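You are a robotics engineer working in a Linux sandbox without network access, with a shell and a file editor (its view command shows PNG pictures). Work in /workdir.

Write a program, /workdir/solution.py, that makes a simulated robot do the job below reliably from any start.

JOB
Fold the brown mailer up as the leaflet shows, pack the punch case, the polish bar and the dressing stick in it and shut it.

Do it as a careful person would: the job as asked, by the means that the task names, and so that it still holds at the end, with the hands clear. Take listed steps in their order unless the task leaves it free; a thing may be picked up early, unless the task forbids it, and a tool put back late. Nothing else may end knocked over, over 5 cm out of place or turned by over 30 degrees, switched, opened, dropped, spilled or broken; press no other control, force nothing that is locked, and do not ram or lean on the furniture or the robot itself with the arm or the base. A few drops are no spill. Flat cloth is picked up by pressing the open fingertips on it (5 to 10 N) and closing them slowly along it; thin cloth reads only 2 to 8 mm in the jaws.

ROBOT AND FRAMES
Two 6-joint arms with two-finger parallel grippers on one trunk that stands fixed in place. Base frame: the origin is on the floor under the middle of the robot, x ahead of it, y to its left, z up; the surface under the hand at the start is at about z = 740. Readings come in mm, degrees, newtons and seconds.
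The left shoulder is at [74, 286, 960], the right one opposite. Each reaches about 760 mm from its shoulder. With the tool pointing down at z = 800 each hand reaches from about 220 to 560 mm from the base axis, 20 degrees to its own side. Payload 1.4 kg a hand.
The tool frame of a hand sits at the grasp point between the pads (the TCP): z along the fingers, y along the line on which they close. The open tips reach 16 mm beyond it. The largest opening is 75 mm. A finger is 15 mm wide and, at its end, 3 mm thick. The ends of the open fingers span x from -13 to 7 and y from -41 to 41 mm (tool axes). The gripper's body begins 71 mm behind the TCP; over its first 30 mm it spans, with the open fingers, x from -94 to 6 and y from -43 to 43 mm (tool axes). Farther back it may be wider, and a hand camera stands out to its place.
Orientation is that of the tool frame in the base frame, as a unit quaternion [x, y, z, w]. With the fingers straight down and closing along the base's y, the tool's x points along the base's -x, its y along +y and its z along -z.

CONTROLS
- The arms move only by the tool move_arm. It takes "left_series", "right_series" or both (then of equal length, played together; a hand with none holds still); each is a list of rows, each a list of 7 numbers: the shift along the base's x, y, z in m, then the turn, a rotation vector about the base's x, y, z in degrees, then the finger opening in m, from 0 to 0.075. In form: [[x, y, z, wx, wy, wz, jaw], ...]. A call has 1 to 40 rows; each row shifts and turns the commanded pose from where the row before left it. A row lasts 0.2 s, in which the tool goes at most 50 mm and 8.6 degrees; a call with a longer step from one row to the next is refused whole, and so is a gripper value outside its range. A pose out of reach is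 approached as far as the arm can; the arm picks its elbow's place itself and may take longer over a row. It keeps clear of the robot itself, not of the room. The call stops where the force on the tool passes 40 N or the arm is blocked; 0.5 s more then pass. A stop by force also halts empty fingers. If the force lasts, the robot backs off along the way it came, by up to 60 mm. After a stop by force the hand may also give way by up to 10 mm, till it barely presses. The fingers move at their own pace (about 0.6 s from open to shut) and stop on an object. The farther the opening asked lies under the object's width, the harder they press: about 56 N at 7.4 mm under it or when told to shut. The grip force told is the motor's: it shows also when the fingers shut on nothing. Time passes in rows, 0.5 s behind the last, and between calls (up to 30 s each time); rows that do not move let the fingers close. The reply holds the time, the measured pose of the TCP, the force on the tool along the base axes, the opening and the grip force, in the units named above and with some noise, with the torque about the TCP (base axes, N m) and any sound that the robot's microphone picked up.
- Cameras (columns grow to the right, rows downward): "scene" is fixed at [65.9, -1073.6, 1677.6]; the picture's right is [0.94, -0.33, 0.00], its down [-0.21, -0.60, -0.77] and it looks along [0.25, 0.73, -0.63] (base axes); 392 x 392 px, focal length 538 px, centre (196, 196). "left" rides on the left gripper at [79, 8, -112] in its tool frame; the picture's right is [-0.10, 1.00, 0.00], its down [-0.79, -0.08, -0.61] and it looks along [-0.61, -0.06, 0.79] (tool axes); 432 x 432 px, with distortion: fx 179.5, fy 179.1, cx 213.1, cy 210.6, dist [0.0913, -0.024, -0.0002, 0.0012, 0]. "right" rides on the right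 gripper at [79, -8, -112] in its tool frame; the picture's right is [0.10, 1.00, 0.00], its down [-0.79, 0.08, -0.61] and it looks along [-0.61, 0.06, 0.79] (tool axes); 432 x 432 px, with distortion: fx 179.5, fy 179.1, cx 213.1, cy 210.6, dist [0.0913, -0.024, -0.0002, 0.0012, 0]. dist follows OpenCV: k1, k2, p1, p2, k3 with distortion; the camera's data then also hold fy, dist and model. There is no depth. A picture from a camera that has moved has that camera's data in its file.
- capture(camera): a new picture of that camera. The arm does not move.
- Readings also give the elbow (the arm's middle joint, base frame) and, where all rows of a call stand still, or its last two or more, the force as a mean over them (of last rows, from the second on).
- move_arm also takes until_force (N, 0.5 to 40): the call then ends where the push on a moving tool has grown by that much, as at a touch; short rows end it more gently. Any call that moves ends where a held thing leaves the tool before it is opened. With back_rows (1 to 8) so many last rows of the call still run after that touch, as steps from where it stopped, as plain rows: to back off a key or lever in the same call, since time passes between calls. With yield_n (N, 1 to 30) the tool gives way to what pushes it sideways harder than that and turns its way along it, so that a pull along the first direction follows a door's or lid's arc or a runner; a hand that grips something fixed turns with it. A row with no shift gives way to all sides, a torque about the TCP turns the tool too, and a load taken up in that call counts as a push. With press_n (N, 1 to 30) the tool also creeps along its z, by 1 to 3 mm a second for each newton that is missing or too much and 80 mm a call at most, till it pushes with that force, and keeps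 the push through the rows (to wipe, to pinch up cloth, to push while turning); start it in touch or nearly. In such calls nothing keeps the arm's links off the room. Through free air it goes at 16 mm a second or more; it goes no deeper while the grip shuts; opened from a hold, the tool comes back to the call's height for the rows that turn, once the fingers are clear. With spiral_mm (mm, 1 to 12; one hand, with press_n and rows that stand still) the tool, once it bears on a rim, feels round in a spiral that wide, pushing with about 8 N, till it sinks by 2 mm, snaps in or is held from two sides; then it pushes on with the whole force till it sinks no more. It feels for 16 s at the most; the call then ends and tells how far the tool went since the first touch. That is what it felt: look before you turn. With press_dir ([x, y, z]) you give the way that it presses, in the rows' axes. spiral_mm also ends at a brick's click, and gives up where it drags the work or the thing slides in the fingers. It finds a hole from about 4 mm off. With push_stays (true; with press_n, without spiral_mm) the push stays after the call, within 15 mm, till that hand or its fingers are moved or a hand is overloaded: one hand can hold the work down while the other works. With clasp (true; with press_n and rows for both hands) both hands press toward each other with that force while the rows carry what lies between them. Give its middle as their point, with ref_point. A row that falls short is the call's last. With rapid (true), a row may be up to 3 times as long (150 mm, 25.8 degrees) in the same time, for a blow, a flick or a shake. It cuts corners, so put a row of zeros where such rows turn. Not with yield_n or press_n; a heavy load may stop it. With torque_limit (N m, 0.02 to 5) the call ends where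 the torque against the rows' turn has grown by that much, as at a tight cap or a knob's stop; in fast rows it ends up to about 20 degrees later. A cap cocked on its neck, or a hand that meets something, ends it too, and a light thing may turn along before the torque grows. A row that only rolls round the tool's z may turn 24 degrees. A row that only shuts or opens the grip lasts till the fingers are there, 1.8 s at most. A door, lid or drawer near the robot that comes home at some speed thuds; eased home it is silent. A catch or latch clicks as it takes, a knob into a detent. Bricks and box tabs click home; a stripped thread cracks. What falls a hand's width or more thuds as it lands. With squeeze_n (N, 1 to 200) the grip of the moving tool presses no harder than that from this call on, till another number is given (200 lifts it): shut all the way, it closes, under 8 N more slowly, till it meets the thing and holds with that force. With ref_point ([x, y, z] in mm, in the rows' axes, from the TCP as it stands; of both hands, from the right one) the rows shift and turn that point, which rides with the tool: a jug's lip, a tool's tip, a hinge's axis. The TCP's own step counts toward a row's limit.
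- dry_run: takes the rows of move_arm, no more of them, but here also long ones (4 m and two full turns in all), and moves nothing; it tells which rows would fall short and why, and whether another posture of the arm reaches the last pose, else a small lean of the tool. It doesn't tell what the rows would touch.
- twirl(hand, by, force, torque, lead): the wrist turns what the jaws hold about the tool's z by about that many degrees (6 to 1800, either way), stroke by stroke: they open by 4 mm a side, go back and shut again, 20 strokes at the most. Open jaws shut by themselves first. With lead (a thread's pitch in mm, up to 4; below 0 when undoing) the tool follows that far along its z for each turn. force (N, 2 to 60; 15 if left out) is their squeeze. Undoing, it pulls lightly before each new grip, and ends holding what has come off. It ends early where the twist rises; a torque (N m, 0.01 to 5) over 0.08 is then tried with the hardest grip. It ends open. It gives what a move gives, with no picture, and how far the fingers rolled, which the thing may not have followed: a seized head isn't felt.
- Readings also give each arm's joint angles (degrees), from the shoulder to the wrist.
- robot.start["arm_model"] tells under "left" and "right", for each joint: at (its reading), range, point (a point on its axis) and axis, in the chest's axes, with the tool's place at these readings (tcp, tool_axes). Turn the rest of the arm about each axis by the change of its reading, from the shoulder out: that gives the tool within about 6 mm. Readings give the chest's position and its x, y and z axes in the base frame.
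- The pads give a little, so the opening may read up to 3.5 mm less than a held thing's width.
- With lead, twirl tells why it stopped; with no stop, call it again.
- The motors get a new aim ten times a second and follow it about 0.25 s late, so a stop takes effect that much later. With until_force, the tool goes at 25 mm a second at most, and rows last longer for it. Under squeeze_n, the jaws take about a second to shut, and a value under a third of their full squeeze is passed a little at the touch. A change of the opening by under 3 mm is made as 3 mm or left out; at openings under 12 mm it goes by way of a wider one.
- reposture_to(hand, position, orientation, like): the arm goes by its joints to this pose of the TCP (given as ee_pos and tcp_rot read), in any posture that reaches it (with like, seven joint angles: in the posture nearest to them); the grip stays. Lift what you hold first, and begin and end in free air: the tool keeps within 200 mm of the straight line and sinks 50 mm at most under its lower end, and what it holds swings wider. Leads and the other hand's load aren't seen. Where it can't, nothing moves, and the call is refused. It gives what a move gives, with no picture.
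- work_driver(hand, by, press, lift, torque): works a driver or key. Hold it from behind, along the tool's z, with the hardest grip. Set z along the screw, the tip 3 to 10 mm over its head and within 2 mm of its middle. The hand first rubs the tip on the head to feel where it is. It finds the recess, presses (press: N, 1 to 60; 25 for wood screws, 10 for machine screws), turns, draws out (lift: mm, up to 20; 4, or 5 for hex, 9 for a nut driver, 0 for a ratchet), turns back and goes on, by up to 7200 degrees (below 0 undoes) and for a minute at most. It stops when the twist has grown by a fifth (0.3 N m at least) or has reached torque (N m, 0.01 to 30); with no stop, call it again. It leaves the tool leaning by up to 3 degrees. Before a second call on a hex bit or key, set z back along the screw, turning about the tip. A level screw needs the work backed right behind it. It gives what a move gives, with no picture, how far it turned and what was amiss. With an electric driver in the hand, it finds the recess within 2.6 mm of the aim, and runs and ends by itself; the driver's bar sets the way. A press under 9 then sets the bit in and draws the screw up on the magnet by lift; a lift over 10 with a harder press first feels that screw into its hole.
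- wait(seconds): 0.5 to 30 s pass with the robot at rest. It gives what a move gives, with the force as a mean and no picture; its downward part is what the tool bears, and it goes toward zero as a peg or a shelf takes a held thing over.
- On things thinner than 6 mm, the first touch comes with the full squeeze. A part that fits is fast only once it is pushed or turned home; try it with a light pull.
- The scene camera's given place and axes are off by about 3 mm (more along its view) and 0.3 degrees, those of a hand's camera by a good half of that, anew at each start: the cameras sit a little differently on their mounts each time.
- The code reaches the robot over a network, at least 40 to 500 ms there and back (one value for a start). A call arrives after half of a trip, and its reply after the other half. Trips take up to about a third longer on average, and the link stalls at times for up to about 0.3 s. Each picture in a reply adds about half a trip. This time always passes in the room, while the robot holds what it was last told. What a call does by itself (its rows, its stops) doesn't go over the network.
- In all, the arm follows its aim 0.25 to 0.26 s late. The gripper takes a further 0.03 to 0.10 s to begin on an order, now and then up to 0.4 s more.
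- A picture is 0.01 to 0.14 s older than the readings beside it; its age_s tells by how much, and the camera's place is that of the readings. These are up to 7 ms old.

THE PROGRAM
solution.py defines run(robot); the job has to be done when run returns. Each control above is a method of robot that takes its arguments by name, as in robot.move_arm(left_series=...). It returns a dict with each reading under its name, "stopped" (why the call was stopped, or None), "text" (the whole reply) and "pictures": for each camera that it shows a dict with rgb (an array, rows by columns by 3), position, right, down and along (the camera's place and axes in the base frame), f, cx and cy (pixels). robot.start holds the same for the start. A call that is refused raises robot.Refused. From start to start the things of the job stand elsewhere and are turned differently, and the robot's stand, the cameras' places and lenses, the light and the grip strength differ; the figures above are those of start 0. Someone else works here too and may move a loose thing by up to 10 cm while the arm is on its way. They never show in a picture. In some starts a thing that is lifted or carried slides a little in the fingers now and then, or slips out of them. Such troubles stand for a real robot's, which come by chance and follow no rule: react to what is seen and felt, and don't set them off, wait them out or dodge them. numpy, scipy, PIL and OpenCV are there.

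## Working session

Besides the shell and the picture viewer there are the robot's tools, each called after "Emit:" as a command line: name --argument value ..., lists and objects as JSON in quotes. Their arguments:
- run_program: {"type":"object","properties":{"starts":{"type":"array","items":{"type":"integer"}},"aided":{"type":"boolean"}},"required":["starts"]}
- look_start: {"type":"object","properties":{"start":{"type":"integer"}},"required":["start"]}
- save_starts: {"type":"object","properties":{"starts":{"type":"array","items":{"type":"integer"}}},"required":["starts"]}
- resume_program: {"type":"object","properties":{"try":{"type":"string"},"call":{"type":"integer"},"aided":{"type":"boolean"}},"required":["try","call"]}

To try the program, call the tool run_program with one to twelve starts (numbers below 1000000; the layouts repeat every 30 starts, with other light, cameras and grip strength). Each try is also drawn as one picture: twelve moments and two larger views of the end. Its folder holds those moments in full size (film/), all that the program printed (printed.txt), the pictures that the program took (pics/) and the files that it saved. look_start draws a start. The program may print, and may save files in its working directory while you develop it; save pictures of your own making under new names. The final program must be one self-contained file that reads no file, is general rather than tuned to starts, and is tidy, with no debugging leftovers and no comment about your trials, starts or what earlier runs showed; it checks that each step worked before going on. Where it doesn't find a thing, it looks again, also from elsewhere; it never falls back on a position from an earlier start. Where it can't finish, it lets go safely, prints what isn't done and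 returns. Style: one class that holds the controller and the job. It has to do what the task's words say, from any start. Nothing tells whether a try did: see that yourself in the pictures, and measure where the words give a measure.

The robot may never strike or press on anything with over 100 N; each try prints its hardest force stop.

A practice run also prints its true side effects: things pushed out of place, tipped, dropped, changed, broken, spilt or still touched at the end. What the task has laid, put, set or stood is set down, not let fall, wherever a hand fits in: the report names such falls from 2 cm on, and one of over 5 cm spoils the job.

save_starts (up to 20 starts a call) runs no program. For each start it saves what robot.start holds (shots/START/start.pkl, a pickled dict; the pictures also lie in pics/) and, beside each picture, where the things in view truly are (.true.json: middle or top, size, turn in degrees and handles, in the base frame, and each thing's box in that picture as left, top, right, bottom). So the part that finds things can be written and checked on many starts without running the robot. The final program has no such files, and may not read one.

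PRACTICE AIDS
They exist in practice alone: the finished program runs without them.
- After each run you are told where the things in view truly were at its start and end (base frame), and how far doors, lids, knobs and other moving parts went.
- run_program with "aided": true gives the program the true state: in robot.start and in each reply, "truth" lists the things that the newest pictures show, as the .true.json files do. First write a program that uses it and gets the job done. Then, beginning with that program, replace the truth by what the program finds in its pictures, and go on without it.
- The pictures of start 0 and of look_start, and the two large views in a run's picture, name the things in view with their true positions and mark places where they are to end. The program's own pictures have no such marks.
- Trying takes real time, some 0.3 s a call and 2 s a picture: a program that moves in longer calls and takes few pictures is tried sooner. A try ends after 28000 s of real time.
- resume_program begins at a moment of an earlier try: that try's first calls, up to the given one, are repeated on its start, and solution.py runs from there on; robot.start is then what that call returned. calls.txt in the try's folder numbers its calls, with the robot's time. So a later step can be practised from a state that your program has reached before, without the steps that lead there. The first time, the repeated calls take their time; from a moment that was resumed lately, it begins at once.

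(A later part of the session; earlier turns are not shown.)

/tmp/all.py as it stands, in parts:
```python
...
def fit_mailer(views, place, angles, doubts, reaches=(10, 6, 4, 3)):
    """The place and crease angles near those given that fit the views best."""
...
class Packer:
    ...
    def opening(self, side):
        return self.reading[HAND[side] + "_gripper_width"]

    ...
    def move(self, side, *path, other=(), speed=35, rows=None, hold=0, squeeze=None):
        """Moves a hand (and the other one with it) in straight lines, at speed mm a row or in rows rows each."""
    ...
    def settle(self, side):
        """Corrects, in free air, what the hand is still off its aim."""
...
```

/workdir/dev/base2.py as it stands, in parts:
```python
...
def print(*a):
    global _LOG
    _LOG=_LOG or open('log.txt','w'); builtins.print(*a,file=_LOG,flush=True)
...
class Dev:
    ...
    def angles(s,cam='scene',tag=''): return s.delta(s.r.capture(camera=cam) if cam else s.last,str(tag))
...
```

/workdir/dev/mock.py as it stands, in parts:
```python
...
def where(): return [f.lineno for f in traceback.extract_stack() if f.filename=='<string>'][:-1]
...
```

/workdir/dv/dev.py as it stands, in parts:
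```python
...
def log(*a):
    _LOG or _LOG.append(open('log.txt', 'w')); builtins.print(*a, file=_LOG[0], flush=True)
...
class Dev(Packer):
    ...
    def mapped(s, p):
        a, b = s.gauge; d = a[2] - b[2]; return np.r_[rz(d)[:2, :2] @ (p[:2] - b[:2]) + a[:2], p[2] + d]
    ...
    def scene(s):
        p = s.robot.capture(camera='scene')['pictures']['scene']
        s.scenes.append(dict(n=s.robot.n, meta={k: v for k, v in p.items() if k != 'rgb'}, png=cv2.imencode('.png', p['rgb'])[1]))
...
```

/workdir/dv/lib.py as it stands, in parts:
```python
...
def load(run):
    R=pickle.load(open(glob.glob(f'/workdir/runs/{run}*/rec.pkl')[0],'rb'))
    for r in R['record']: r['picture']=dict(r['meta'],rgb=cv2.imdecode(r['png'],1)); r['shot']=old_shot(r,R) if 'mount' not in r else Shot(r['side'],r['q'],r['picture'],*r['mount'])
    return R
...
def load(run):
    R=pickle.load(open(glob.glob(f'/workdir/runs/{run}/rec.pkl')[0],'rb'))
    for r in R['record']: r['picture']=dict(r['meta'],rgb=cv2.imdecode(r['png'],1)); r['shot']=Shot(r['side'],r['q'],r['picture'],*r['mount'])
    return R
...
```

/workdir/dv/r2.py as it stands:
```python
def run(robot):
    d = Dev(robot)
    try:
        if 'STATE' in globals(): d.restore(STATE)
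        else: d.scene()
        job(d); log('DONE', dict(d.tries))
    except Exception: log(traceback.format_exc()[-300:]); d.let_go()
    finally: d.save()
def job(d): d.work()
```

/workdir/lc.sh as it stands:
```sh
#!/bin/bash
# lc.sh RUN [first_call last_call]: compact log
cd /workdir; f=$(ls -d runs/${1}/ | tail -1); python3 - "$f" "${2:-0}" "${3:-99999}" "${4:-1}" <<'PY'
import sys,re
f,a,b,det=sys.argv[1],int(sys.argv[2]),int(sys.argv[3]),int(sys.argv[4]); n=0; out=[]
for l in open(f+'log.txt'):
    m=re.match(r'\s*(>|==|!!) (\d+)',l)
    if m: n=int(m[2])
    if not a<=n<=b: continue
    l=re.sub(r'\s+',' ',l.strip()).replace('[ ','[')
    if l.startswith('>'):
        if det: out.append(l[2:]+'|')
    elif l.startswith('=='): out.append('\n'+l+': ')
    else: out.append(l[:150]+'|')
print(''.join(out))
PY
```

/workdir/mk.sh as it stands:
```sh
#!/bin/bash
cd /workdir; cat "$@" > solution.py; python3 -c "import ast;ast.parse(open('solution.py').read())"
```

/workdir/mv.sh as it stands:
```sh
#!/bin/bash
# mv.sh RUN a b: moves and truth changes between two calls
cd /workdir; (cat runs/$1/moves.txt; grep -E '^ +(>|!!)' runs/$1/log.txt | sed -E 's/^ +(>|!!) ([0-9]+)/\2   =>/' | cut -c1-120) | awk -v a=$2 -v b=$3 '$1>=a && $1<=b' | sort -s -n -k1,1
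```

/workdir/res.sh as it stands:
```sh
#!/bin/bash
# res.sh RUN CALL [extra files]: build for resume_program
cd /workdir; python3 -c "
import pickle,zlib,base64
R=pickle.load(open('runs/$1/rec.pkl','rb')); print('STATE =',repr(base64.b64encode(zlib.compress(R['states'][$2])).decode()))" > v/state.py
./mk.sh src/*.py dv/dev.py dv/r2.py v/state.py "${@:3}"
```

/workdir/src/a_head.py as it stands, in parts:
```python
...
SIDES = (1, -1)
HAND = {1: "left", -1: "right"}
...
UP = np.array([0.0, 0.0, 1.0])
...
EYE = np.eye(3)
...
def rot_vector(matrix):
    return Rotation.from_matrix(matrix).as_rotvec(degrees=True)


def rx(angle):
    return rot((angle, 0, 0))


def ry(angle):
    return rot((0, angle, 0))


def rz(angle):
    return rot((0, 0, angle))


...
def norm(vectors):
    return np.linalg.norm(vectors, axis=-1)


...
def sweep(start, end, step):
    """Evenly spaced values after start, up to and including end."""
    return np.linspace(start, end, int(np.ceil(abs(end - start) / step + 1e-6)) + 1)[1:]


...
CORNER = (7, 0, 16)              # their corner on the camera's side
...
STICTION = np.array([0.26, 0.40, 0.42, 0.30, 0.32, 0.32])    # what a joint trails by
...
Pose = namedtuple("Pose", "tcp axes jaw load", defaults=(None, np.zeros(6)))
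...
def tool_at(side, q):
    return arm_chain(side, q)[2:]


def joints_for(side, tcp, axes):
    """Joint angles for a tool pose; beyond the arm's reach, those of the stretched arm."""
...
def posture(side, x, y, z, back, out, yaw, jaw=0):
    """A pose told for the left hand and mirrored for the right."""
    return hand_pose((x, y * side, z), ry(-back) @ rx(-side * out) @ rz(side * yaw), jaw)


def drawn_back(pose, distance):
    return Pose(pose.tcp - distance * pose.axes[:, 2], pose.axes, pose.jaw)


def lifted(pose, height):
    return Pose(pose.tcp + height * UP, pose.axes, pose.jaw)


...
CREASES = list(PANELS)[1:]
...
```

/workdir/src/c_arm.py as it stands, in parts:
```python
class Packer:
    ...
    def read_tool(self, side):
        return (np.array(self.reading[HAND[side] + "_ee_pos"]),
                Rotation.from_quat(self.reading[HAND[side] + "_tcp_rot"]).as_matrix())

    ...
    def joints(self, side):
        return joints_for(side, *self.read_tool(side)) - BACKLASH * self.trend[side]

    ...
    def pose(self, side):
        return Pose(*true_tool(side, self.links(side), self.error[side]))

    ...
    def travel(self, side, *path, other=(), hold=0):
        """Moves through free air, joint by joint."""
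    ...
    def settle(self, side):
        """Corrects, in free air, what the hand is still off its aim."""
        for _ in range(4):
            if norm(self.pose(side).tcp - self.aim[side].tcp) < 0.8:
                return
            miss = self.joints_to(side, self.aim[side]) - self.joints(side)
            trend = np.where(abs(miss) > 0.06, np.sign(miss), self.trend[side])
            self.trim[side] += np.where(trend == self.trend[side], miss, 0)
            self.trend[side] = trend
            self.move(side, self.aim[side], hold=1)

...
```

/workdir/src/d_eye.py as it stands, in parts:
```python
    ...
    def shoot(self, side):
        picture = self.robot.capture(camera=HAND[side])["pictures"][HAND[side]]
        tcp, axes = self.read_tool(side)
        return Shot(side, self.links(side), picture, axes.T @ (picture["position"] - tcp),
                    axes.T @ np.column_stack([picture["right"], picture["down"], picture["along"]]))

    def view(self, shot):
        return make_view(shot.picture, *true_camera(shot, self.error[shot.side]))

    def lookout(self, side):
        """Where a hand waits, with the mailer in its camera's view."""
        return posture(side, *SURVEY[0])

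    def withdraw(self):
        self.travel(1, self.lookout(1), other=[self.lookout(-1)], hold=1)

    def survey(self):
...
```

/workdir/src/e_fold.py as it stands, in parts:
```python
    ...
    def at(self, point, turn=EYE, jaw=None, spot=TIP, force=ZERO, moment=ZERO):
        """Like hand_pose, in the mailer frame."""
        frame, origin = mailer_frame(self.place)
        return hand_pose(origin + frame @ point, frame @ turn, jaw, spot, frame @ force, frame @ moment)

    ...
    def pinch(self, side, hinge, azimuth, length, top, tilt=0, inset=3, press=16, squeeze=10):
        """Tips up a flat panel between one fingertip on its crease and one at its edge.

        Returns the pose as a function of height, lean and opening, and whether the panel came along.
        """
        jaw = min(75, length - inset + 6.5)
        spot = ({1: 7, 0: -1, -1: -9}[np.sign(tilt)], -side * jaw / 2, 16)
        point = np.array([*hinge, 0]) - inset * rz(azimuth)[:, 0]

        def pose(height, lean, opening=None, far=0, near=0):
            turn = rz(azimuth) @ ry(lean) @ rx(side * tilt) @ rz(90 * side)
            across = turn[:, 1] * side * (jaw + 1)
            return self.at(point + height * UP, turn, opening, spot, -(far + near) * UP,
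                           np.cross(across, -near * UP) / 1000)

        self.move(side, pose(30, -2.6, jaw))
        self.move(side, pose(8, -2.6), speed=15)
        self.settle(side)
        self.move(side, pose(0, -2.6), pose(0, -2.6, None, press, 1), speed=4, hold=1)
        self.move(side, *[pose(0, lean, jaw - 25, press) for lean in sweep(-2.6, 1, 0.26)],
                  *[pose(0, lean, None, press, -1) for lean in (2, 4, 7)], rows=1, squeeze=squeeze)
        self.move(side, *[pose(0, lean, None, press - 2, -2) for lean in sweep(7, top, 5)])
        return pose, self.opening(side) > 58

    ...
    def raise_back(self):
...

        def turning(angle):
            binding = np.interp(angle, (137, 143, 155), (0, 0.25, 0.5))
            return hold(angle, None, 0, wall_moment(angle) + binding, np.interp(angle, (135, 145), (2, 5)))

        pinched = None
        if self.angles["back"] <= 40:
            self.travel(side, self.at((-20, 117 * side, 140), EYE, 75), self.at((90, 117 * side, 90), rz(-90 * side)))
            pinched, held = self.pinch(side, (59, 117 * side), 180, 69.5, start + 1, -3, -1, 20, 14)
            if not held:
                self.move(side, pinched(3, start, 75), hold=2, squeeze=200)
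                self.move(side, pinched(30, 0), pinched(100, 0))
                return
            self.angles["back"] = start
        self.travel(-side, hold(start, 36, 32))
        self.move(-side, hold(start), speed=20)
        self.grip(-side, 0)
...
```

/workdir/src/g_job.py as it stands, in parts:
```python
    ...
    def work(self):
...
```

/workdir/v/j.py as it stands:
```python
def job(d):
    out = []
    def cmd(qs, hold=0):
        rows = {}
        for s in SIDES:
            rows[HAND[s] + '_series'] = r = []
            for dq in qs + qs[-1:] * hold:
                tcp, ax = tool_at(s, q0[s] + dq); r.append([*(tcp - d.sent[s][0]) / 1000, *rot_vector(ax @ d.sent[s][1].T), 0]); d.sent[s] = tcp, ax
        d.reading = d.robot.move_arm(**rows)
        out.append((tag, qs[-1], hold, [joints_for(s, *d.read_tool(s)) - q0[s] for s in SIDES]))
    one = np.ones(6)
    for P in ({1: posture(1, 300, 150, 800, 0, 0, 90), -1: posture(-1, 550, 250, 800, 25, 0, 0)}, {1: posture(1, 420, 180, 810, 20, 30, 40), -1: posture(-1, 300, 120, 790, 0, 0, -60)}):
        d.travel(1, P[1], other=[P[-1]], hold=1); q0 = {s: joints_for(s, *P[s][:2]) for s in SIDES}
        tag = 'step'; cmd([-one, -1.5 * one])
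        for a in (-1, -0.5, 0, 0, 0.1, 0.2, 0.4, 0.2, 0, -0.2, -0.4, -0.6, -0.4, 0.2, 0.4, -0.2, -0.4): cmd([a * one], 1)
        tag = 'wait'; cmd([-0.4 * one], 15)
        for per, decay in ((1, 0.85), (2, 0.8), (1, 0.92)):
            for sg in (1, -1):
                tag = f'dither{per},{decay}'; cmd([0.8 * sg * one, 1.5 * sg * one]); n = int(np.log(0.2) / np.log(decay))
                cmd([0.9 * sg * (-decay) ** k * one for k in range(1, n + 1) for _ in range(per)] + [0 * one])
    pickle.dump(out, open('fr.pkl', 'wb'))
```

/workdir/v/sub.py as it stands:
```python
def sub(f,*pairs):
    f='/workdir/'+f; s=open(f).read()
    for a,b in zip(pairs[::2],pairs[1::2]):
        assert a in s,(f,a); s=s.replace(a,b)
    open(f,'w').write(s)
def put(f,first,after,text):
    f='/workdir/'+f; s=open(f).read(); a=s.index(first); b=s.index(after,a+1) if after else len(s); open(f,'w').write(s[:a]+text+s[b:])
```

```bash
cd /workdir && python3 - <<'EOF'
exec(open('/workdir/dv/lib.py').read())
O=pickle.load(open(sorted(glob.glob('runs/*/fr.pkl'))[-1],'rb'))
P={1: posture(1, 300, 150, 800, 0, 0, 90), -1: posture(-1, 550, 250, 800, 25, 0, 0)}
np.set_printoptions(precision=2)
for t,q,h,r in O[2:19]:
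    row=[]
    for s,x in zip(SIDES,r):
        q0=joints_for(s,*P[s][:2]); a,A=tool_at(s,q0); c,C=tool_at(s,q0+q); m,M=tool_at(s,q0+x); row+=[' '.join(f'{v:5.1f}' for v in c-a),' '.join(f'{v:5.1f}' for v in m-a),' '.join(f'{v:5.2f}' for v in rot_vector(M@A.T))]
    print(f'{q[0]:4.1f}',*row,sep=' |')
EOF
```

```text
-0.5 |  6.6  -2.0   4.7 |  9.0  -2.2   6.8 |-1.46 -1.62  0.16 |  6.5  -2.5   7.2 |  8.9  -2.9  10.2 | 0.42 -2.07  0.21
 0.0 |  0.0   0.0   0.0 |  3.1  -0.4   3.1 |-0.49 -0.65  0.00 |  0.0   0.0   0.0 |  2.5  -0.4   2.9 | 0.17 -0.77  0.27
 0.0 |  0.0   0.0   0.0 |  3.1  -0.4   3.1 |-0.49 -0.65  0.00 |  0.0   0.0   0.0 |  1.4  -0.3   2.2 | 0.17 -0.54  0.27
 0.1 | -1.3   0.4  -0.9 |  0.5  -0.5   1.8 |-0.08 -0.24 -0.00 | -1.3   0.5  -1.4 | -0.6  -0.2   0.4 | 0.02 -0.07 -0.11
 0.2 | -2.7   0.8  -1.8 | -1.4   0.4   0.2 | 0.08  0.08 -0.00 | -2.6   1.0  -2.8 | -1.0   1.0  -0.5 | 0.14  0.04 -0.09
 0.4 | -5.3   1.7  -3.6 | -3.6   1.1  -1.4 | 0.57  0.40 -0.08 | -5.3   1.9  -5.6 | -3.6   1.7  -3.6 |-0.34  0.63 -0.07
 0.2 | -2.7   0.8  -1.8 | -3.1   1.1  -1.3 | 0.49  0.32 -0.00 | -2.6   1.0  -2.8 | -3.7   0.8  -3.8 |-0.22  0.63 -0.05
 0.0 |  0.0   0.0   0.0 | -2.5   1.2  -1.3 | 0.16  0.32 -0.00 |  0.0   0.0   0.0 | -1.2   0.2  -1.8 |-0.31  0.18 -0.19
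-0.2 |  2.6  -0.8   1.9 |  0.7   0.1   0.3 | 0.00 -0.32  0.00 |  2.6  -1.0   2.9 |  0.9  -0.2   0.4 |-0.02 -0.07  0.11
-0.4 |  5.3  -1.6   3.8 |  2.3  -0.6   0.6 |-0.32 -0.49  0.00 |  5.2  -2.0   5.7 |  2.4  -1.7   1.2 | 0.14 -0.41 -0.09
-0.6 |  7.9  -2.3   5.7 |  7.1  -2.0   3.6 |-0.81 -1.46 -0.00 |  7.8  -3.0   8.6 |  5.3  -1.9   3.8 | 0.17 -0.88  0.27
-0.4 |  5.3  -1.6   3.8 |  5.9  -2.6   3.5 |-0.81 -1.30 -0.16 |  5.2  -2.0   5.7 |  4.1  -0.1   2.1 | 0.15 -1.02  0.39
 0.2 | -2.7   0.8  -1.8 | -2.1   0.6  -0.9 | 0.08  0.08  0.00 | -2.6   1.0  -2.8 | -0.2  -0.2  -0.2 | 0.00  0.04  0.00
 0.4 | -5.3   1.7  -3.6 | -4.5   0.7  -2.7 | 0.57  0.41 -0.16 | -5.3   1.9  -5.6 | -3.4   1.1  -2.5 |-0.14  0.51  0.09
-0.2 |  2.6  -0.8   1.9 |  1.0  -1.3   0.7 |-0.08 -0.24 -0.08 |  2.6  -1.0   2.9 | -1.3  -0.7  -1.8 |-0.02  0.04  0.11
-0.4 |  5.3  -1.6   3.8 |  2.8  -1.0   1.5 |-0.49 -0.49 -0.08 |  5.2  -2.0   5.7 |  2.5  -1.3   1.3 | 0.11 -0.54  0.02
-0.4 |  5.3  -1.6   3.8 |  3.0  -1.1   1.6 |-0.49 -0.49 -0.00 |  5.2  -2.0   5.7 |  2.7  -1.4   1.5 | 0.14 -0.54 -0.09
```

```bash
cd /workdir && python3 - <<'EOF'
exec(open('v/sub.py').read())
sub('src/c_arm.py','''            if norm(self.pose(side).tcp - self.aim[side].tcp) < 0.8:''','''            if norm(self.pose(side).tcp - self.aim[side].tcp) < 1.1:''',
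'''            trend = np.where(abs(miss) > 0.06, np.sign(miss), self.trend[side])
            self.trim[side] += np.where(trend == self.trend[side], miss, 0)
''','''            trend = np.where(abs(miss) > 0.08, np.sign(miss), self.trend[side])
            self.trim[side] += 0.9 * miss + (0.1 - STICTION) * (trend - self.trend[side])
''')
sub('src/d_eye.py','''        self.travel(1, self.lookout(1), other=[self.lookout(-1)], hold=1)
''','''        """Both hands to their lookouts.  One that ends far off was commanded elsewhere than was thought."""
        self.travel(1, self.lookout(1), other=[self.lookout(-1)], hold=1)
        for side in SIDES:
            if norm(self.read_tool(side)[0] - self.sent[side][0]) > 14:
                self.sent[side] = tool_at(side, self.joints(side) + STICTION * self.trend[side])
                self.travel(side, self.lookout(side), hold=1)
''')
open('v/j.py','w').write('''def job(d):
    d.EXTRA = []; d.LIMIT = 3; d.STOP = ('roll', 'stand'); d.work()
''')
EOF
./res.sh 075_start7 220 v/j.py
```

```text
(no output)
```

Emit:
resume_program --try "075_start7" --call 220 --aided true

```text
start 7: the program ran to its end; ended at 803 s after 191 calls; force stops 0; side effects: none; picture: runs/078_start7/film.png
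truly, at the start (base frame, mm): brown mailer middle [411.0, -13.0, 741.0], turned -62.0 degrees; punch case middle [592.0, 372.0, 748.0], turned -73.0 degrees; brown mailer inside top [414.0, -12.0, 743.0], turned -62.0 degrees; polish bar middle [364.0, -326.0, 748.0], turned 78.0 degrees; dressing stick middle [617.0, -187.0, 748.0], turned -50.0 degrees; brown mailer left outer wall middle [348.0, 106.0, 741.0], turned to -0.0 degrees (shut 90.0, open 0.0); brown mailer left wall top middle [329.0, 141.0, 741.0], turned to 0.0 degrees (shut 90.0, open 0.0); brown mailer left inner wall middle [311.0, 176.0, 741.0], turned to 0.0 degrees (shut 90.0, open 0.0); brown mailer left front ear middle [271.0, 50.0, 741.0], turned to -0.0 degrees (shut 90.0, open 0.0); brown mailer left back ear middle [437.0, 138.0, 741.0], turned to 0.0 degrees (shut 90.0, open 0.0); brown mailer right front ear middle [384.0, -165.0, 741.0], turned to -0.0 degrees (shut 90.0, open 0.0); brown mailer front wall middle [327.0, -58.0, 741.0], turned to -0.0 degrees (shut 90.0, open 0.0); brown mailer back wall middle [495.0, 31.0, 741.0], turned to -0.0 degrees (shut 90.0, open 0.0); brown mailer left lid wing middle [525.0, 176.0, 741.0], turned to 0.0 degrees (shut 90.0, open 0.0); brown mailer right wall top middle [493.0, -168.0, 741.0], turned to 0.0 degrees (shut 90.0, open 0.0); brown mailer right outer wall middle [474.0, -133.0, 741.0], turned to -0.0 degrees (shut 90.0, open 0.0)
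truly, at the end (base frame, mm): brown mailer middle [393.0, -15.0, 741.0], turned -90.0 degrees; punch case middle [540.0, 350.0, 748.0], turned -75.0 degrees; brown mailer inside top [397.0, -15.0, 743.0], turned -90.0 degrees; polish bar middle [368.0, -389.0, 748.0], turned 78.0 degrees; dressing stick middle [537.0, -344.0, 748.0], turned -66.0 degrees; brown mailer right lid wing middle [495.0, -130.0, 864.0], turned to 0.9 degrees (shut 90.0, open 0.0); brown mailer left lid wing middle [499.0, 98.0, 863.0], turned to -6.6 degrees (shut 90.0, open 0.0); brown mailer right front ear middle [351.0, -109.0, 782.0], turned to 91.7 degrees (shut 90.0, open 0.0); brown mailer left front ear middle [351.0, 87.0, 782.0], turned to 74.9 degrees (shut 90.0, open 0.0); brown mailer right back ear middle [438.0, -113.0, 783.0], turned to 85.2 degrees (shut 90.0, open 0.0); brown mailer right wall top middle [392.0, -190.0, 742.0], turned to -0.1 degrees (shut 90.0, open 0.0); brown mailer right inner wall middle [392.0, -229.0, 742.0], turned to 0.1 degrees (shut 90.0, open 0.0); brown mailer left back ear middle [440.0, 84.0, 783.0], turned to 79.4 degrees (shut 90.0, open 0.0); brown mailer left inner wall middle [394.0, 199.0, 742.0], turned to 0.1 degrees (shut 90.0, open 0.0); brown mailer left wall top middle [394.0, 160.0, 742.0], turned to -0.1 degrees (shut 90.0, open 0.0); brown mailer right outer wall middle [393.0, -150.0, 742.0], turned to 0.0 degrees (shut 90.0, open 0.0)
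truly, parts that move: brown mailer left outer wall turns from 90 (shut) to 0 (open) degrees: -0 at the start, -0 to 0.5 on the way, 0 at the end; brown mailer left wall top turns from 90 (shut) to 0 (open) degrees: 0 at the start, -0.1 to 0 on the way, -0.1 at the end; brown mailer left inner wall turns from 90 (shut) to 0 (open) degrees: 0 at the start, 0 to 0.1 on the way, 0.1 at the end; brown mailer left front ear turns from 90 (shut) to 0 (open) degrees: -0 at the start, -14.8 to 166.9 on the way, 74.9 at the end; brown mailer left back ear turns from 90 (shut) to 0 (open) degrees: 0 at the start, -36.3 to 151 on the way, 79.4 at the end; brown mailer right front ear turns from 90 (shut) to 0 (open) degrees: -0 at the start, -14.8 to 167.6 on the way, 91.7 at the end; brown mailer front wall turns from 90 (shut) to 0 (open) degrees: -0 at the start, -0 to 144.2 on the way, 75.9 at the end; brown mailer back wall turns from 90 (shut) to 0 (open) degrees: -0 at the start, -0.9 to 148.4 on the way, 70.7 at the end
```

```bash
cd /workdir; ./lc.sh 078_start7 | cut -c1-400; grep -c settle runs/078_start7/moves.txt
```

```text
0 front=12 m=[404 -53 19]|
== 220 t=398 raise the front wall: 235 front=76|236 front=136|237 lfrea=-4 rfrea=-4|239 front=144 lfrea=-15 rfrea=-15|240 front=107 lfrea=-4 rfrea=-4 m=[411 -51 20]|241 front=83 m=[421 -47 22]|look [420. -35.8 22.8] off truth [1.5 1.2 -0.2] moved [17.8 6.9 2.3]|
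== 245 t=442 slide the blank to where I raise the back wall: 249 m=[378 -52 9]|250 m=[373 -53 8]|look [369.3 -43.9 8.6] off truth [0.6 1. 0.5] moved [14.3 1.1 4.6]|
== 258 t=466 slide the blank to where I raise the back wall: 262 m=[365 -54 5]|look [359.2 -45.7 5.3] off truth [-0.5 0.4 0.2] moved [4.2 -0.7 1.3]|
== 269 t=486 raise the back wall: 278 back=7 rbaea=7|279 back=0 rbaea=0|look [359.4 -45.7 5.5] off truth [-0.3 0.4 0.4] moved [0.2 0. 0.2]|
== 285 t=521 raise the back wall: 293 back=7 rbaea=6|294 back=3 rbaea=0|look [362.6 -44.9 6.3] off truth [1.9 0.2 0.2] moved [3.2 0.8 0.8]|
== 300 t=555 raise the back wall: 309 back=9 rbaea=6|310 back=59 rbaea=10|313 lbaea=5|316 back=148 lbaea=-36 lwi=-25 m=[363 -52 7]|317 back=86 lbaea=-3 lwi=-6 m=[369 -57 9]|318 back=80 lbaea=-9|319 rbaea=-11|look [367.2 -47.5 9.8] off truth [0.5 0.5 -0.3] moved [4.6 -2.6 3.5]|
== 323 t=609 slide the blank to where I fold the left ears in: 327 m=[391 -14 1]|look [388.7 -4. 2.1] off truth [0.8 0.6 -0. ] moved [-1.3 -4. 2.1]|
== 336 t=631 fold the left ears in: 337 back=74|345 back=62 lbaea=-4 rbaea=-7|346 back=73 lbaea=17|348 lbaea=20|351 front=78 lfrea=167|353 lfrea=91|look [388.9 -5.7 1. ] off truth [-1. 0.8 -0.1] moved [0.2 -1.8 -1. ]|
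== 359 t=684 fold the left ears in: 367 back=67|368 front=68 lfrea=73 lbaea=30|look [389.8 -5.5 1.1] off truth [-0.1 1. -0. ] moved [0.9 0.2 0. ]|
== 374 t=717 fold the left ears in: 384 lfrea=79 lbaea=151|385 lfrea=75 lbaea=79|look [390. -5.4 1.1] off truth [0.1 1.2 -0. ] moved [0.2 0.2 0. ]|
== 391 t=752 fold the right ears in: 398 back=71 rbaea=156|400 rbaea=85|403 front=76 rfrea=168|405 rfrea=92|look [389.5 -5.7 1. ] off truth [-0.4 -0.2 -0.1] moved [-0.5 -0.4 -0.1]|
== 411 t=802 stand the back wall up: DONE {'slide the punch case': 1, 'slide the polish bar': 1, 'slide the dressing stick': 2, 'slide the blank to where I crease the front wall': 2, 'cre|
29
```

```bash
cd /workdir && ./mv.sh 078_start7 247 252 | cut -c1-170;  ./mv.sh 078_start7 272 280 | cut -c1-170; ./mv.sh 078_start7 290 294 | cut -c1-170; ./mv.sh 078_start7 306 320 | cut -c1-170; ./mv.sh 078_start7 336 348 | cut -c1-170
```

```text
247 slide_to:898 l at[-15 210 14] e[-0.3 0.8 -2.8] r[0 0 0] F[-2 2 2] j0 r at[-15 -210 14] e[-0.3 0.9 -2.2] r[0 0 0] F[0 0 1] j0
248 slide_to:899 l at[-15 210 2] e[-1.1 2.8 -1. ] r[0 0 0] F[3 -3 8] j0 r at[-15 -210 2] e[-0.7 0.9 -1.9] r[0 0 0] F[-3 1 8] j0
249 slide_to:905 l at[-10 220 2] e[3. 6.7 -1.3] r[2 -1 0] F[-3 0 5] j0 r at[-145 -177 2] e[10.3 -2.3 -0.7] r[0 -2 0] F[4 -1 6] j0
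249   => m=[378 -52   9]
250 slide_to:905 l at[-10 220 2] e[3. 6.3 -1.2] r[1 -1 0] F[-3 -1 5] j0 r at[-145 -177 2] e[-8.5 2.8 -1.2] r[0 1 0] F[1 1 9] j0
250   => m=[373 -53   8]
251 slide_to:905 l at[-10 220 2] e[2.9 5.7 -1.1] r[1 -1 0] F[0 -1 6] j0 r at[-145 -177 2] e[-11.8 3.3 -1.3] r[1 2 0] F[1 0 5] j0
252 slide_to:905 l at[-10 220 2] e[2.3 5.2 -1.4] r[1 -1 0] F[-1 0 6] j0 r at[-145 -177 2] e[-9.7 3.4 -1.8] r[0 2 0] F[0 0 7] j0
272 pinch:869 r at[95 -125 7] e[-1.3 0.7 -4.3] r[0 0 0] F[-2 0 0] j74
273 settle:722 r at[95 -125 7] e[-2.5 -0.6 -4.9] r[0 0 0] F[0 0 0] j74
274 settle:722 r at[95 -125 7] e[1.3 -0.5 -0.7] r[0 0 0] F[-1 0 0] j74
275 settle:722 r at[95 -125 7] e[0.6 -1.4 -0.5] r[0 0 0] F[3 0 0] j74
276 settle:722 r at[95 -125 7] e[-1.2 -0.5 0.4] r[0 0 0] F[5 1 -1] j74
277 pinch:871 r at[95 -125 -1] e[-0.6 -0.3 -0.9] r[0 0 -1] F[-2 -1 21] j74
278 pinch:872 r at[95 -125 5] e[-1.5 0.2 -1.6] r[0 0 -1] F[1 0 18] j68
278   => back=7 rbaea=7
279 pinch:874 r at[77 -125 32] e[-4.8 -0.9 -12.2] r[0 2 1] F[3 0 15] j50
279   => back=0 rbaea=0
280 raise_back:975 r at[78 -125 35] e[2.4 -2. 2.1] r[0 -1 -1] F[-1 1 -3] j75
290 settle:722 r at[95 -125 7] e[-1.7 0. -3.9] r[0 0 0] F[0 0 -1] j75
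291 settle:722 r at[95 -125 7] e[0.6 -0.4 -0. ] r[0 0 0] F[2 0 -1] j75
292 pinch:871 r at[95 -125 -1] e[1.5 1.4 -1.4] r[0 -1 0] F[-9 -1 21] j75
293 pinch:872 r at[95 -125 5] e[0. 1.1 -1.6] r[1 0 0] F[2 1 18] j69
293   => back=7 rbaea=6
294 pinch:874 r at[77 -125 32] e[-3.4 0.1 -11.8] r[0 2 1] F[2 0 13] j51
294   => back=3 rbaea=0
306 settle:722 r at[95 -125 7] e[0.5 0.1 1. ] r[0 0 0] F[3 0 -1] j75
307 settle:722 r at[95 -125 7] e[0.7 -0.4 1.3] r[0 0 0] F[2 0 1] j75
308 pinch:871 r at[95 -125 -1] e[1.3 -0.5 -1.3] r[0 -1 0] F[-2 0 21] j74
309 pinch:872 r at[95 -125 5] e[-0.7 0.3 -1.3] r[1 0 0] F[3 2 17] j66
309   => back=9 rbaea=6
310 pinch:874 r at[77 -125 32] e[-2.1 -1.8 -5.8] r[0 1 0] F[0 0 16] j65
310   => back=59 rbaea=10
311 raise_back:979 l at[90 160 61] e[0. -0.4 -1.1] r[0 0 0] F[-2 0 1] j36
312 raise_back:980 l at[84 131 48] e[-1.2 -0.7 -1.5] r[0 0 0] F[2 1 -1] j36
313 grip:725 l at[84 131 48] e[-1.5 -0.8 -1.7] r[0 0 0] F[0 2 2] j2
313   => lbaea=5
314 raise_back:984 r at[78 -125 35] e[3.3 -1.2 0.1] r[0 -1 0] F[-2 -1 -3] j75 l at[84 131 48] e[0. -0.5 -3.9] r[0 0 0] F[-1 -1 3] j2
315 raise_back:985 r at[20 -215 130] e[-3. -0.8 0.1] r[0 0 0] F[1 1 -1] j42
316 raise_back:987 l at[22 124 45] e[-4.5 3.6 -5. ] r[0 3 1] F[1 1 12] j2
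316   => back=148 lbaea=-36 lwi=-25 m=[363 -52   7]
317 raise_back:988 l at[63 131 54] e[-1.9 0.4 -1.9] r[0 0 0] F[-2 0 -1] j2
317   => back=86 lbaea=-3 lwi=-6 m=[369 -57   9]
318 grip:725 l at[63 131 54] e[-0.9 -0.3 -1.5] r[0 0 0] F[-1 0 0] j36
318   => back=80 lbaea=-9
319 raise_back:992 l at[64 160 68] e[1.3 -0.3 -0. ] r[0 0 0] F[1 -1 -3] j36
319   => rbaea=-11
320 withdraw:744 l at[33 233 190] e[0.5 0.3 -0.2] r[0 0 0] F[2 0 0] j0 r at[-8 -145 190] e[1.7 -0.5 -4.5] r[0 0 0] F[0 -1 -1] j0
337 hold_down:842 r at[-49 -45 111] e[-0.3 -1. -5.3] r[0 0 0] F[1 0 1] j0
337   => back=74
338 hold_down:843 r at[-8 -38 12] e[1.6 1.1 -4.9] r[0 0 0] F[-3 -2 1] j0
339 settle:722 r at[-8 -38 12] e[0.9 -0.4 -2.9] r[0 0 0] F[4 4 -2] j0
340 settle:722 r at[-8 -38 12] e[-0.6 -1.5 -1.8] r[0 0 0] F[-1 -1 -1] j0
341 settle:722 r at[-8 -38 12] e[1.4 -0.2 0.8] r[0 0 0] F[0 1 -1] j0
342 settle:722 r at[-8 -38 12] e[0.9 -0.2 1.1] r[0 0 0] F[1 0 -1] j0
343 hold_down:845 r at[-5 -37 5] e[-3.7 -3.2 -2.6] r[0 1 0] F[-4 -1 14] j0
344 fold_ear:1016 l at[90 191 104] e[1.9 -2.1 -1. ] r[0 -1 0] F[-8 0 0] j0
345 fold_ear:1017 l at[90 134 22] e[11.3 4.1 3. ] r[0 -2 1] F[2 1 2] j0
345   => back=62 lbaea=-4 rbaea=-7
346   => back=73 lbaea=17
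347 fold_ear:1018 l at[35 55 18] e[9. 1.7 -0.4] r[1 -2 1] F[-1 1 1] j0
348 fold_ear:1020 l at[-3 173 98] e[0.1 -1.6 -2.6] r[0 0 0] F[-3 -1 -1] j0
348   => lbaea=20
```

```bash
cd /workdir && sed -n 14,27p dev/ops.py; sed -n 2,41p dev/ops3.py; grep -ln "tilt\|sq=" dev/e3[0-9].py dev/e2[6-9].py | head; grep -n "sq=\|fa=" dev/e*.py | cut -c1-260 | tail -4
```

```text
def pinch(d,h,H,az,L,top,tilt=0,roll=90,g=3,look=(),flat=True,keep=False,sq=10,fa=16):
    """hinge point H; the panel points along rz(az)@(-x)"""
    A=rz(az); sy=-np.sign(roll); jaw=min(75,L-g+6.5); fx=7 if tilt*roll>0 else -9 if tilt*roll<0 else -1
    F=(fx,sy*jaw/2,16); B=rx(tilt)@rz(roll); H=np.array([*H,0.])+A@[-g,0,0]
    P=lambda z,a,j=None,far=0,near=0:at(H+[0,0,z],A@ry(a)@B,j,F,[([0,0,-far],(fx,sy*(jaw/2+1),16)),([0,0,-near],(fx,-sy*(jaw/2+1),16))])
    go=lambda p,**k:d.go(**{h:p},**k)
    go(P(30,-2.6,jaw),quiet=True); go(P(8,-2.6),v=15,quiet=True); d.settle(h,quiet=None)
    go([P(0,-2.6),P(0,-2.6,far=fa,near=1)],v=4,hold=1,quiet=True)
    go([P(0,b,max(0,jaw-25),far=fa) for b in np.linspace(-2.6,1,15)[1:]]+[P(0,b,far=fa,near=-1) for b in (2,4,7)],n=1,squeeze_n=sq); a0=7
    for a in (*look,top):
        go([P(0,b,far=fa-2,near=-2) for b in np.linspace(a0,a,int((a-a0)/5)+2)[1:]]); d.angles(h,a); a0=a
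    if keep: return P
    go(P(3,top,75),hold=2,quiet=True,squeeze_n=200); track(d,d.angles(h,'free'))
    return P
def back_wall(d,top=148):
    th=58
    d.travel(right=[at([-20,-117,140],rz(0),75),at([90,-117,90],rz(90),75)],left=park(1))
    for it in range(3):
        P=pinch(d,'right',(59,-117),180,69.5,th+1,3,roll=-90,g=-1,keep=True,sq=14,fa=20); d.A['bw']=th
        if MOCK or d.last['right_gripper_width']>58: break
        d.go(right=P(3,th,75),hold=2,quiet=True); d.go(right=P(30,0),quiet=True); track(d,d.angles('right','again'))
    def W(t,j=None,out=0,m=0,N=0):
        F=m/0.118
        return face('lbe',{'bw':t,'lbe':np.interp(t,[58,80,105,135,145,155],[5,0,0,-9,-19,-42])},(112+0.44*out,131+0.9*out),63,-1,j,F=(0,0,-F-N),at_=np.array([59*(N-F)/(N+F+1e-9),95,0]))
    d.travel(left=W(th,36,out=32)); d.go(left=W(th),v=20); d.go(left=W(th,0),hold=3,squeeze_n=200); d.angles('left','grip')
    d.go(right=P(3,th,75),left=W(th,m=WM(th),N=2),hold=2,quiet=True); d.go(right=[P(25,th-5),at([20,-215,130],rx(25)@rz(90),0)],quiet=True); d.angles('left','away')
    a=th
    for b in (90,115,135,143,148,top):
        d.A['bw']=b; d.go(left=[W(t,m=WM(t),N=np.interp(t,[135,145],[2,5])) for t in np.linspace(a,b,6)[1:]],hold=1); d.angles('left',b); a=b
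    def B(t,j=None,out=0): return face('lbe',{'bw':t,'lbe':np.interp(t,[85,135,145,155],[0,-9,-19,-42])},(112+0.44*out,131+0.9*out),63,-1,j,F=(0,0,-np.interp(t,[85,148],[0,4])),at_=np.array([0,95,0]))
    d.go(left=[B(t) for t in np.linspace(top,86,8)],hold=1); d.A['bw']=85; d.angles('left','back')
    d.go(left=B(86,36),hold=2); d.go(left=B(86,out=32)); track(d,d.angles('left','off'))
    d.travel(left=park(1),right=park(-1)); track(d,d.angles('scene')); d.A['bw']=82
def inside_holder(d,s,N=15,x=-12,y=36):
    h=HAND[s]; R=ry(-23)@rx(-s*4); f=(7,0,16); z=-(R@DOWN)[:,2]; p=np.array([x,s*y,2.])
    up=lambda k,N=0:at(p+k*z,R,0,f,[([0,0,-N],f)])
    d.travel(**{h:up(115)}); d.go(**{h:up(8)},v=20,quiet=True); d.go(**{h:[up(0),up(0,N)]},v=4,hold=1,quiet=True)
    return lambda:d.go(**{h:[up(0),up(115)]},quiet=True)
EAR={'b':([-20,45,90,130,155],[(0,35,30),(5,35,35),(22,32,52),(30,30,65),(32,30,70)]),'f':([-20,45,90,155],[(10,25,55),(10,22,58),(8,20,65),(2,22,70)])}
def ear(d,s,w,top=153):
    h=HAND[s]; n=h[0]+w+'e'; sx=1 if w=='b' else -1
    def P(e,F=0,out=0,hh=22):
        lb,lo,yw=(np.interp(e,EAR[w][0],c) for c in np.array(EAR[w][1]).T); R=ry(-lb)@rx(-s*lo)@rz(s*yw); T=R@DOWN
        Rp,t=frame(n,{w+'w':85,n:e}); N=Rp[:,2]; tip=Rp@[sx*(59+hh),s*(95+47),0]+t
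        reach=8*abs(T[:,0]@N)+3*abs(T[:,1]@N)
        return at(tip-reach*N-out*T[:,2],R,0,(-1,0,16),[(F*(N+[0,0,-0.6*(e>55)]),(-1,0,16))])
    F=lambda e:0.0015*(0.4*max(e,0)+8)/0.047
    d.travel(**{h:P(-24,out=100,hh=24)}); d.go(**{h:P(-24,hh=24)},v=20,quiet=True); a=-24
    for b in (20,60,100,130,top):
        d.A[n]=b; d.go(**{h:[P(e,F(e)*(e>-5),hh=np.interp(e,[55,top],[24,13])) for e in np.linspace(a,b,7)[1:]]},hold=b==top); d.angles(HAND[-s],b); a=b
    d.A[n]=85
    for a,b in ((top,120),(120,95)):
        d.go(**{h:[P(e,F(top)*max(0,(e-85)/(top-85)),hh=np.interp(e,[95,top],[9,13])) for e in np.linspace(a,b,5)[1:]]}); d.angles(HAND[-s],b)
    d.go(**{h:[P(72,hh=10),P(72,out=100)]}); track(d,d.angles(HAND[-s],'free'))
dev/e34.py
dev/e28.py
dev/e34.py:1:def pinch2(d,h,H,az,L,top,roll=90,g=3,sq=10,far=16,l0=-2.6,ramp=14,l1=1,dl=0,tilt=0,yw=0):
dev/e34.py:23:        for k in ({},dict(sq=6),dict(sq=15,far=21),dict(yw=5),dict(yw=-5),dict(tilt=4),dict(tilt=-4)):
```

```bash
cd /workdir && cat > v/j.py <<'EOF'
def trial(d, side, tilt=-3, inset=-1, press=20, squeeze=14, y=117, top=19, jaw=75, late=None):
    spot = ({1: 7, 0: -1, -1: -9}[np.sign(tilt)], -side * jaw / 2, 16)
    point = np.array([59 + inset, y * side, 0])
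    def pose(height, lean, opening=None, far=0, near=0):
        turn = rz(180) @ ry(lean) @ rx(side * tilt) @ rz(90 * side); across = turn[:, 1] * side * (jaw + 1)
        return d.at(point + height * UP, turn, opening, spot, -(far + near) * UP, np.cross(across, -near * UP) / 1000)
    out = []
    def note(): A = d.robot.angles; out.append(f"{d.opening(side):.1f}/{d.reading[HAND[side] + '_gripper_force']:.0f}:{A['back']:.0f},{A['back ear', side]:.0f}")
    d.move(side, pose(30, -2.6, jaw)); d.move(side, pose(8, -2.6), speed=15); d.settle(side)
    d.move(side, pose(0, -2.6), pose(0, -2.6, None, press, 1), speed=4, hold=1)
    d.move(side, *[pose(0, lean, jaw - 25, press) for lean in sweep(-2.6, 1, 0.26)], *[pose(0, lean, None, press, -1) for lean in (2, 4)], rows=1, squeeze=squeeze); note()
    for lean in range(7, top + 1, 3): d.move(side, pose(0, lean, None, late or press - 2, -2)); note()
    d.move(side, pose(3, top, 75), hold=2, squeeze=200); d.move(side, pose(30, 0)); note()
    log('TRIAL', tilt, inset, press, squeeze, y, *out)
    d.move(side, pose(90, 0)); d.place = fit_mailer([d.view(d.shoot(side)), d.view(d.shoot(-side))], d.mapped(d.robot.place), d.robot.angles, dict.fromkeys(CREASES, 2), (5, 3, 3))[0]
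def job(d):
    side = d.lead
    d.travel(side, d.at((-20, 117 * side, 140), EYE, 75), d.at((90, 117 * side, 90), rz(-90 * side)))
    for _ in range(3):
        for k in ({}, dict(press=14, squeeze=18), dict(inset=2), dict(inset=8, jaw=68), dict(tilt=3, y=128)): trial(d, side, **k)
EOF
./res.sh 078_start7 269 v/j.py
```

```text
(no output)
```

Emit:
resume_program --try "078_start7" --call 269 --aided true

```text
start 7: the program ran to its end; ended at 876 s after 263 calls; force stops 0; side effects: none; picture: runs/079_start7/film.png
truly, at the start (base frame, mm): brown mailer middle [411.0, -13.0, 741.0], turned -62.0 degrees; punch case middle [592.0, 372.0, 748.0], turned -73.0 degrees; brown mailer inside top [414.0, -12.0, 743.0], turned -62.0 degrees; polish bar middle [364.0, -326.0, 748.0], turned 78.0 degrees; dressing stick middle [617.0, -187.0, 748.0], turned -50.0 degrees; brown mailer left outer wall middle [348.0, 106.0, 741.0], turned to -0.0 degrees (shut 90.0, open 0.0); brown mailer left wall top middle [329.0, 141.0, 741.0], turned to 0.0 degrees (shut 90.0, open 0.0); brown mailer left inner wall middle [311.0, 176.0, 741.0], turned to 0.0 degrees (shut 90.0, open 0.0); brown mailer left front ear middle [271.0, 50.0, 741.0], turned to -0.0 degrees (shut 90.0, open 0.0); brown mailer left back ear middle [437.0, 138.0, 741.0], turned to 0.0 degrees (shut 90.0, open 0.0); brown mailer right front ear middle [384.0, -165.0, 741.0], turned to -0.0 degrees (shut 90.0, open 0.0); brown mailer front wall middle [327.0, -58.0, 741.0], turned to -0.0 degrees (shut 90.0, open 0.0); brown mailer back wall middle [495.0, 31.0, 741.0], turned to -0.0 degrees (shut 90.0, open 0.0); brown mailer left lid wing middle [525.0, 176.0, 741.0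], turned to 0.0 degrees (shut 90.0, open 0.0); brown mailer right wall top middle [493.0, -168.0, 741.0], turned to 0.0 degrees (shut 90.0, open 0.0); brown mailer right outer wall middle [474.0, -133.0, 741.0], turned to -0.0 degrees (shut 90.0, open 0.0)
truly, at the end (base frame, mm): brown mailer middle [378.0, -57.0, 749.0], turned -80.0 degrees; punch case middle [540.0, 350.0, 748.0], turned -75.0 degrees; brown mailer inside top [382.0, -56.0, 750.0], turned -80.0 degrees; polish bar middle [368.0, -389.0, 748.0], turned 78.0 degrees; dressing stick middle [537.0, -344.0, 748.0], turned -66.0 degrees; brown mailer right back ear middle [491.0, -160.0, 742.0], turned to 0.3 degrees (shut 90.0, open 0.0); brown mailer right outer wall middle [401.0, -190.0, 749.0], turned to -0.0 degrees (shut 90.0, open 0.0); brown mailer right lid wing middle [583.0, -137.0, 742.0], turned to 0.4 degrees (shut 90.0, open 0.0); brown mailer right wall top middle [408.0, -229.0, 749.0], turned to 0.4 degrees (shut 90.0, open 0.0); brown mailer right inner wall middle [415.0, -268.0, 750.0], turned to 0.0 degrees (shut 90.0, open 0.0); brown mailer back wall middle [471.0, -41.0, 742.0], turned to 7.4 degrees (shut 90.0, open 0.0); brown mailer right front ear middle [338.0, -187.0, 792.0], turned to -4.2 degrees (shut 90.0, open 0.0); brown mailer lid middle [564.0, -24.0, 742.0], turned to 0.1 degrees (shut 90.0, open 0.0); brown mailer left inner wall middle [340.0, 154.0, 749.0], turned to 0.0 degrees (shut 90.0, open 0.0); brown mailer front wall middle [319.0, -67.0, 793.0], turned to 81.2 degrees (shut 90.0, open 0.0); brown mailer left wall top middle [347.0, 115.0, 749.0], turned to -0.1 degrees (shut 90.0, open 0.0)
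truly, parts that move: brown mailer left outer wall turns from 90 (shut) to 0 (open) degrees: -0 at the start, -0 to 0.1 on the way, -0 at the end; brown mailer left wall top turns from 90 (shut) to 0 (open) degrees: 0 at the start, -0.1 to 0 on the way, -0.1 at the end; brown mailer left inner wall turns from 90 (shut) to 0 (open) degrees: 0 at the start, 0 to 0.1 on the way, 0 at the end; brown mailer left front ear turns from 90 (shut) to 0 (open) degrees: -0 at the start, -14.8 to -0 on the way, -4.3 at the end; brown mailer left back ear turns from 90 (shut) to 0 (open) degrees: 0 at the start, 0 to 0.1 on the way, 0.1 at the end; brown mailer right front ear turns from 90 (shut) to 0 (open) degrees: -0 at the start, -14.8 to 0.1 on the way, -4.2 at the end; brown mailer front wall turns from 90 (shut) to 0 (open) degrees: -0 at the start, -0 to 144.2 on the way, 81.2 at the end; brown mailer back wall turns from 90 (shut) to 0 (open) degrees: -0 at the start, -0.1 to 27.1 on the way, 7.4 at the end
```

```bash
cd /workdir; grep -E "TRIAL|Error|!!" runs/079*/log.txt | sort -s -k2,6; head -3 runs/079*/calls.txt; wc -l runs/078*/calls.txt
```

```text
TRIAL -3 -1 14 18 117 64.3/16:6,-0 64.5/16:9,-0 64.3/16:12,-0 64.3/16:15,-0 64.3/16:18,-0 64.3/16:21,-0 75.0/0:4,1
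TRIAL -3 -1 14 18 117 64.8/16:9,1 64.6/17:11,1 64.6/16:15,1 64.6/16:18,1 64.6/17:20,1 64.6/16:24,1 74.7/0:5,1
TRIAL -3 -1 14 18 117 64.3/14:13,-1 64.3/14:15,-1 64.3/14:18,-1 64.3/14:22,-1 64.3/15:24,-1 64.3/14:27,-2 75.0/0:7,-0
TRIAL -3 -1 20 14 117 70.0/15:5,4 69.6/12:7,7 69.5/12:9,9 69.5/11:11,11 69.1/9:14,13 69.0/8:16,15 75.0/0:0,1
TRIAL -3 -1 20 14 117 68.0/11:10,3 68.0/10:12,4 67.8/10:14,6 67.6/10:17,8 67.6/8:19,10 65.2/15:22,9 75.0/0:4,0
TRIAL -3 -1 20 14 117 68.1/10:12,3 68.0/9:14,5 64.8/14:17,6 64.6/13:19,6 64.6/12:22,6 64.6/12:25,6 74.5/0:6,0
TRIAL -3 2 20 14 117 64.8/12:6,2 64.8/11:8,2 64.6/12:11,2 64.6/12:14,2 64.6/12:17,1 64.6/11:20,1 74.7/0:4,1
TRIAL -3 2 20 14 117 65.8/10:6,1 65.7/10:8,2 65.7/10:11,4 65.5/9:13,6 65.5/8:15,8 64.6/13:18,8 74.7/0:6,0
TRIAL -3 2 20 14 117 63.8/13:7,-0 63.8/14:9,-1 63.8/13:12,-1 63.8/13:15,-1 63.8/13:18,-2 63.8/13:21,-2 74.7/0:8,-0
TRIAL -3 8 20 14 117 58.0/14:6,-1 58.0/14:9,-1 58.0/15:12,-1 58.0/14:14,-1 57.9/14:17,-2 58.0/15:20,-2 74.8/0:3,0
TRIAL -3 8 20 14 117 59.5/14:6,-1 59.5/14:9,-1 59.5/14:12,-1 59.5/14:15,-1 59.5/14:18,-2 59.5/14:21,-2 74.5/0:5,-0
TRIAL -3 8 20 14 117 60.4/14:8,-1 60.4/14:9,-1 60.4/14:12,-1 60.4/14:15,-1 60.4/14:18,-2 60.3/14:21,-2 75.0/0:8,-0
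TRIAL 3 -1 20 14 128 68.0/11:9,2 67.8/10:11,5 67.6/10:14,6 67.6/9:16,8 67.5/9:18,10 67.3/8:21,12 75.0/0:4,-0
TRIAL 3 -1 20 14 128 68.8/12:11,2 68.2/9:14,4 68.2/9:16,6 65.2/13:19,6 65.1/13:22,5 65.1/13:25,5 75.0/0:6,1
TRIAL 3 -1 20 14 128 67.6/14:14,1 67.0/11:17,3 67.0/10:19,4 66.9/9:22,6 66.8/9:24,8 65.2/9:27,8 75.0/0:7,0
1 0.2 s capture
2 2.7 s move_arm
3 3.1 s capture
411 runs/078_start7/calls.txt
```

```bash
cd /workdir && python3 - <<'EOF'
exec(open('v/sub.py').read())
sub('src/e_fold.py',"180, 69.5, start + 1, -3, -1, 20, 14)","180, 69.5, start + 1, -3, 6, 17, 16)","return pose, self.opening(side) > 58","return pose, self.opening(side) > jaw - 17")
EOF
cat > v/j.py <<'EOF'
def job(d):
    side = -1; turn = ry(-23) @ rx(-4 * side); end = d.at(np.array([-12, 37 * side, 2]) + 115 * turn[:, 2], turn, 0, CORNER)
    q0, q1 = joints_for(side, *d.aim[side][:2]), joints_for(side, *end[:2]); log(q0, q1)
    for q in np.linspace(q0, q1, 7):
        d.move(side, Pose(*tool_at(side, q), 0)); d.scene(); d.shoot(1); log(d.robot.angles['back'], d.robot.angles['lid'], d.robot.angles['wing', -1])
EOF
./res.sh 078_start7 336 v/j.py
```

```text
(no output)
```

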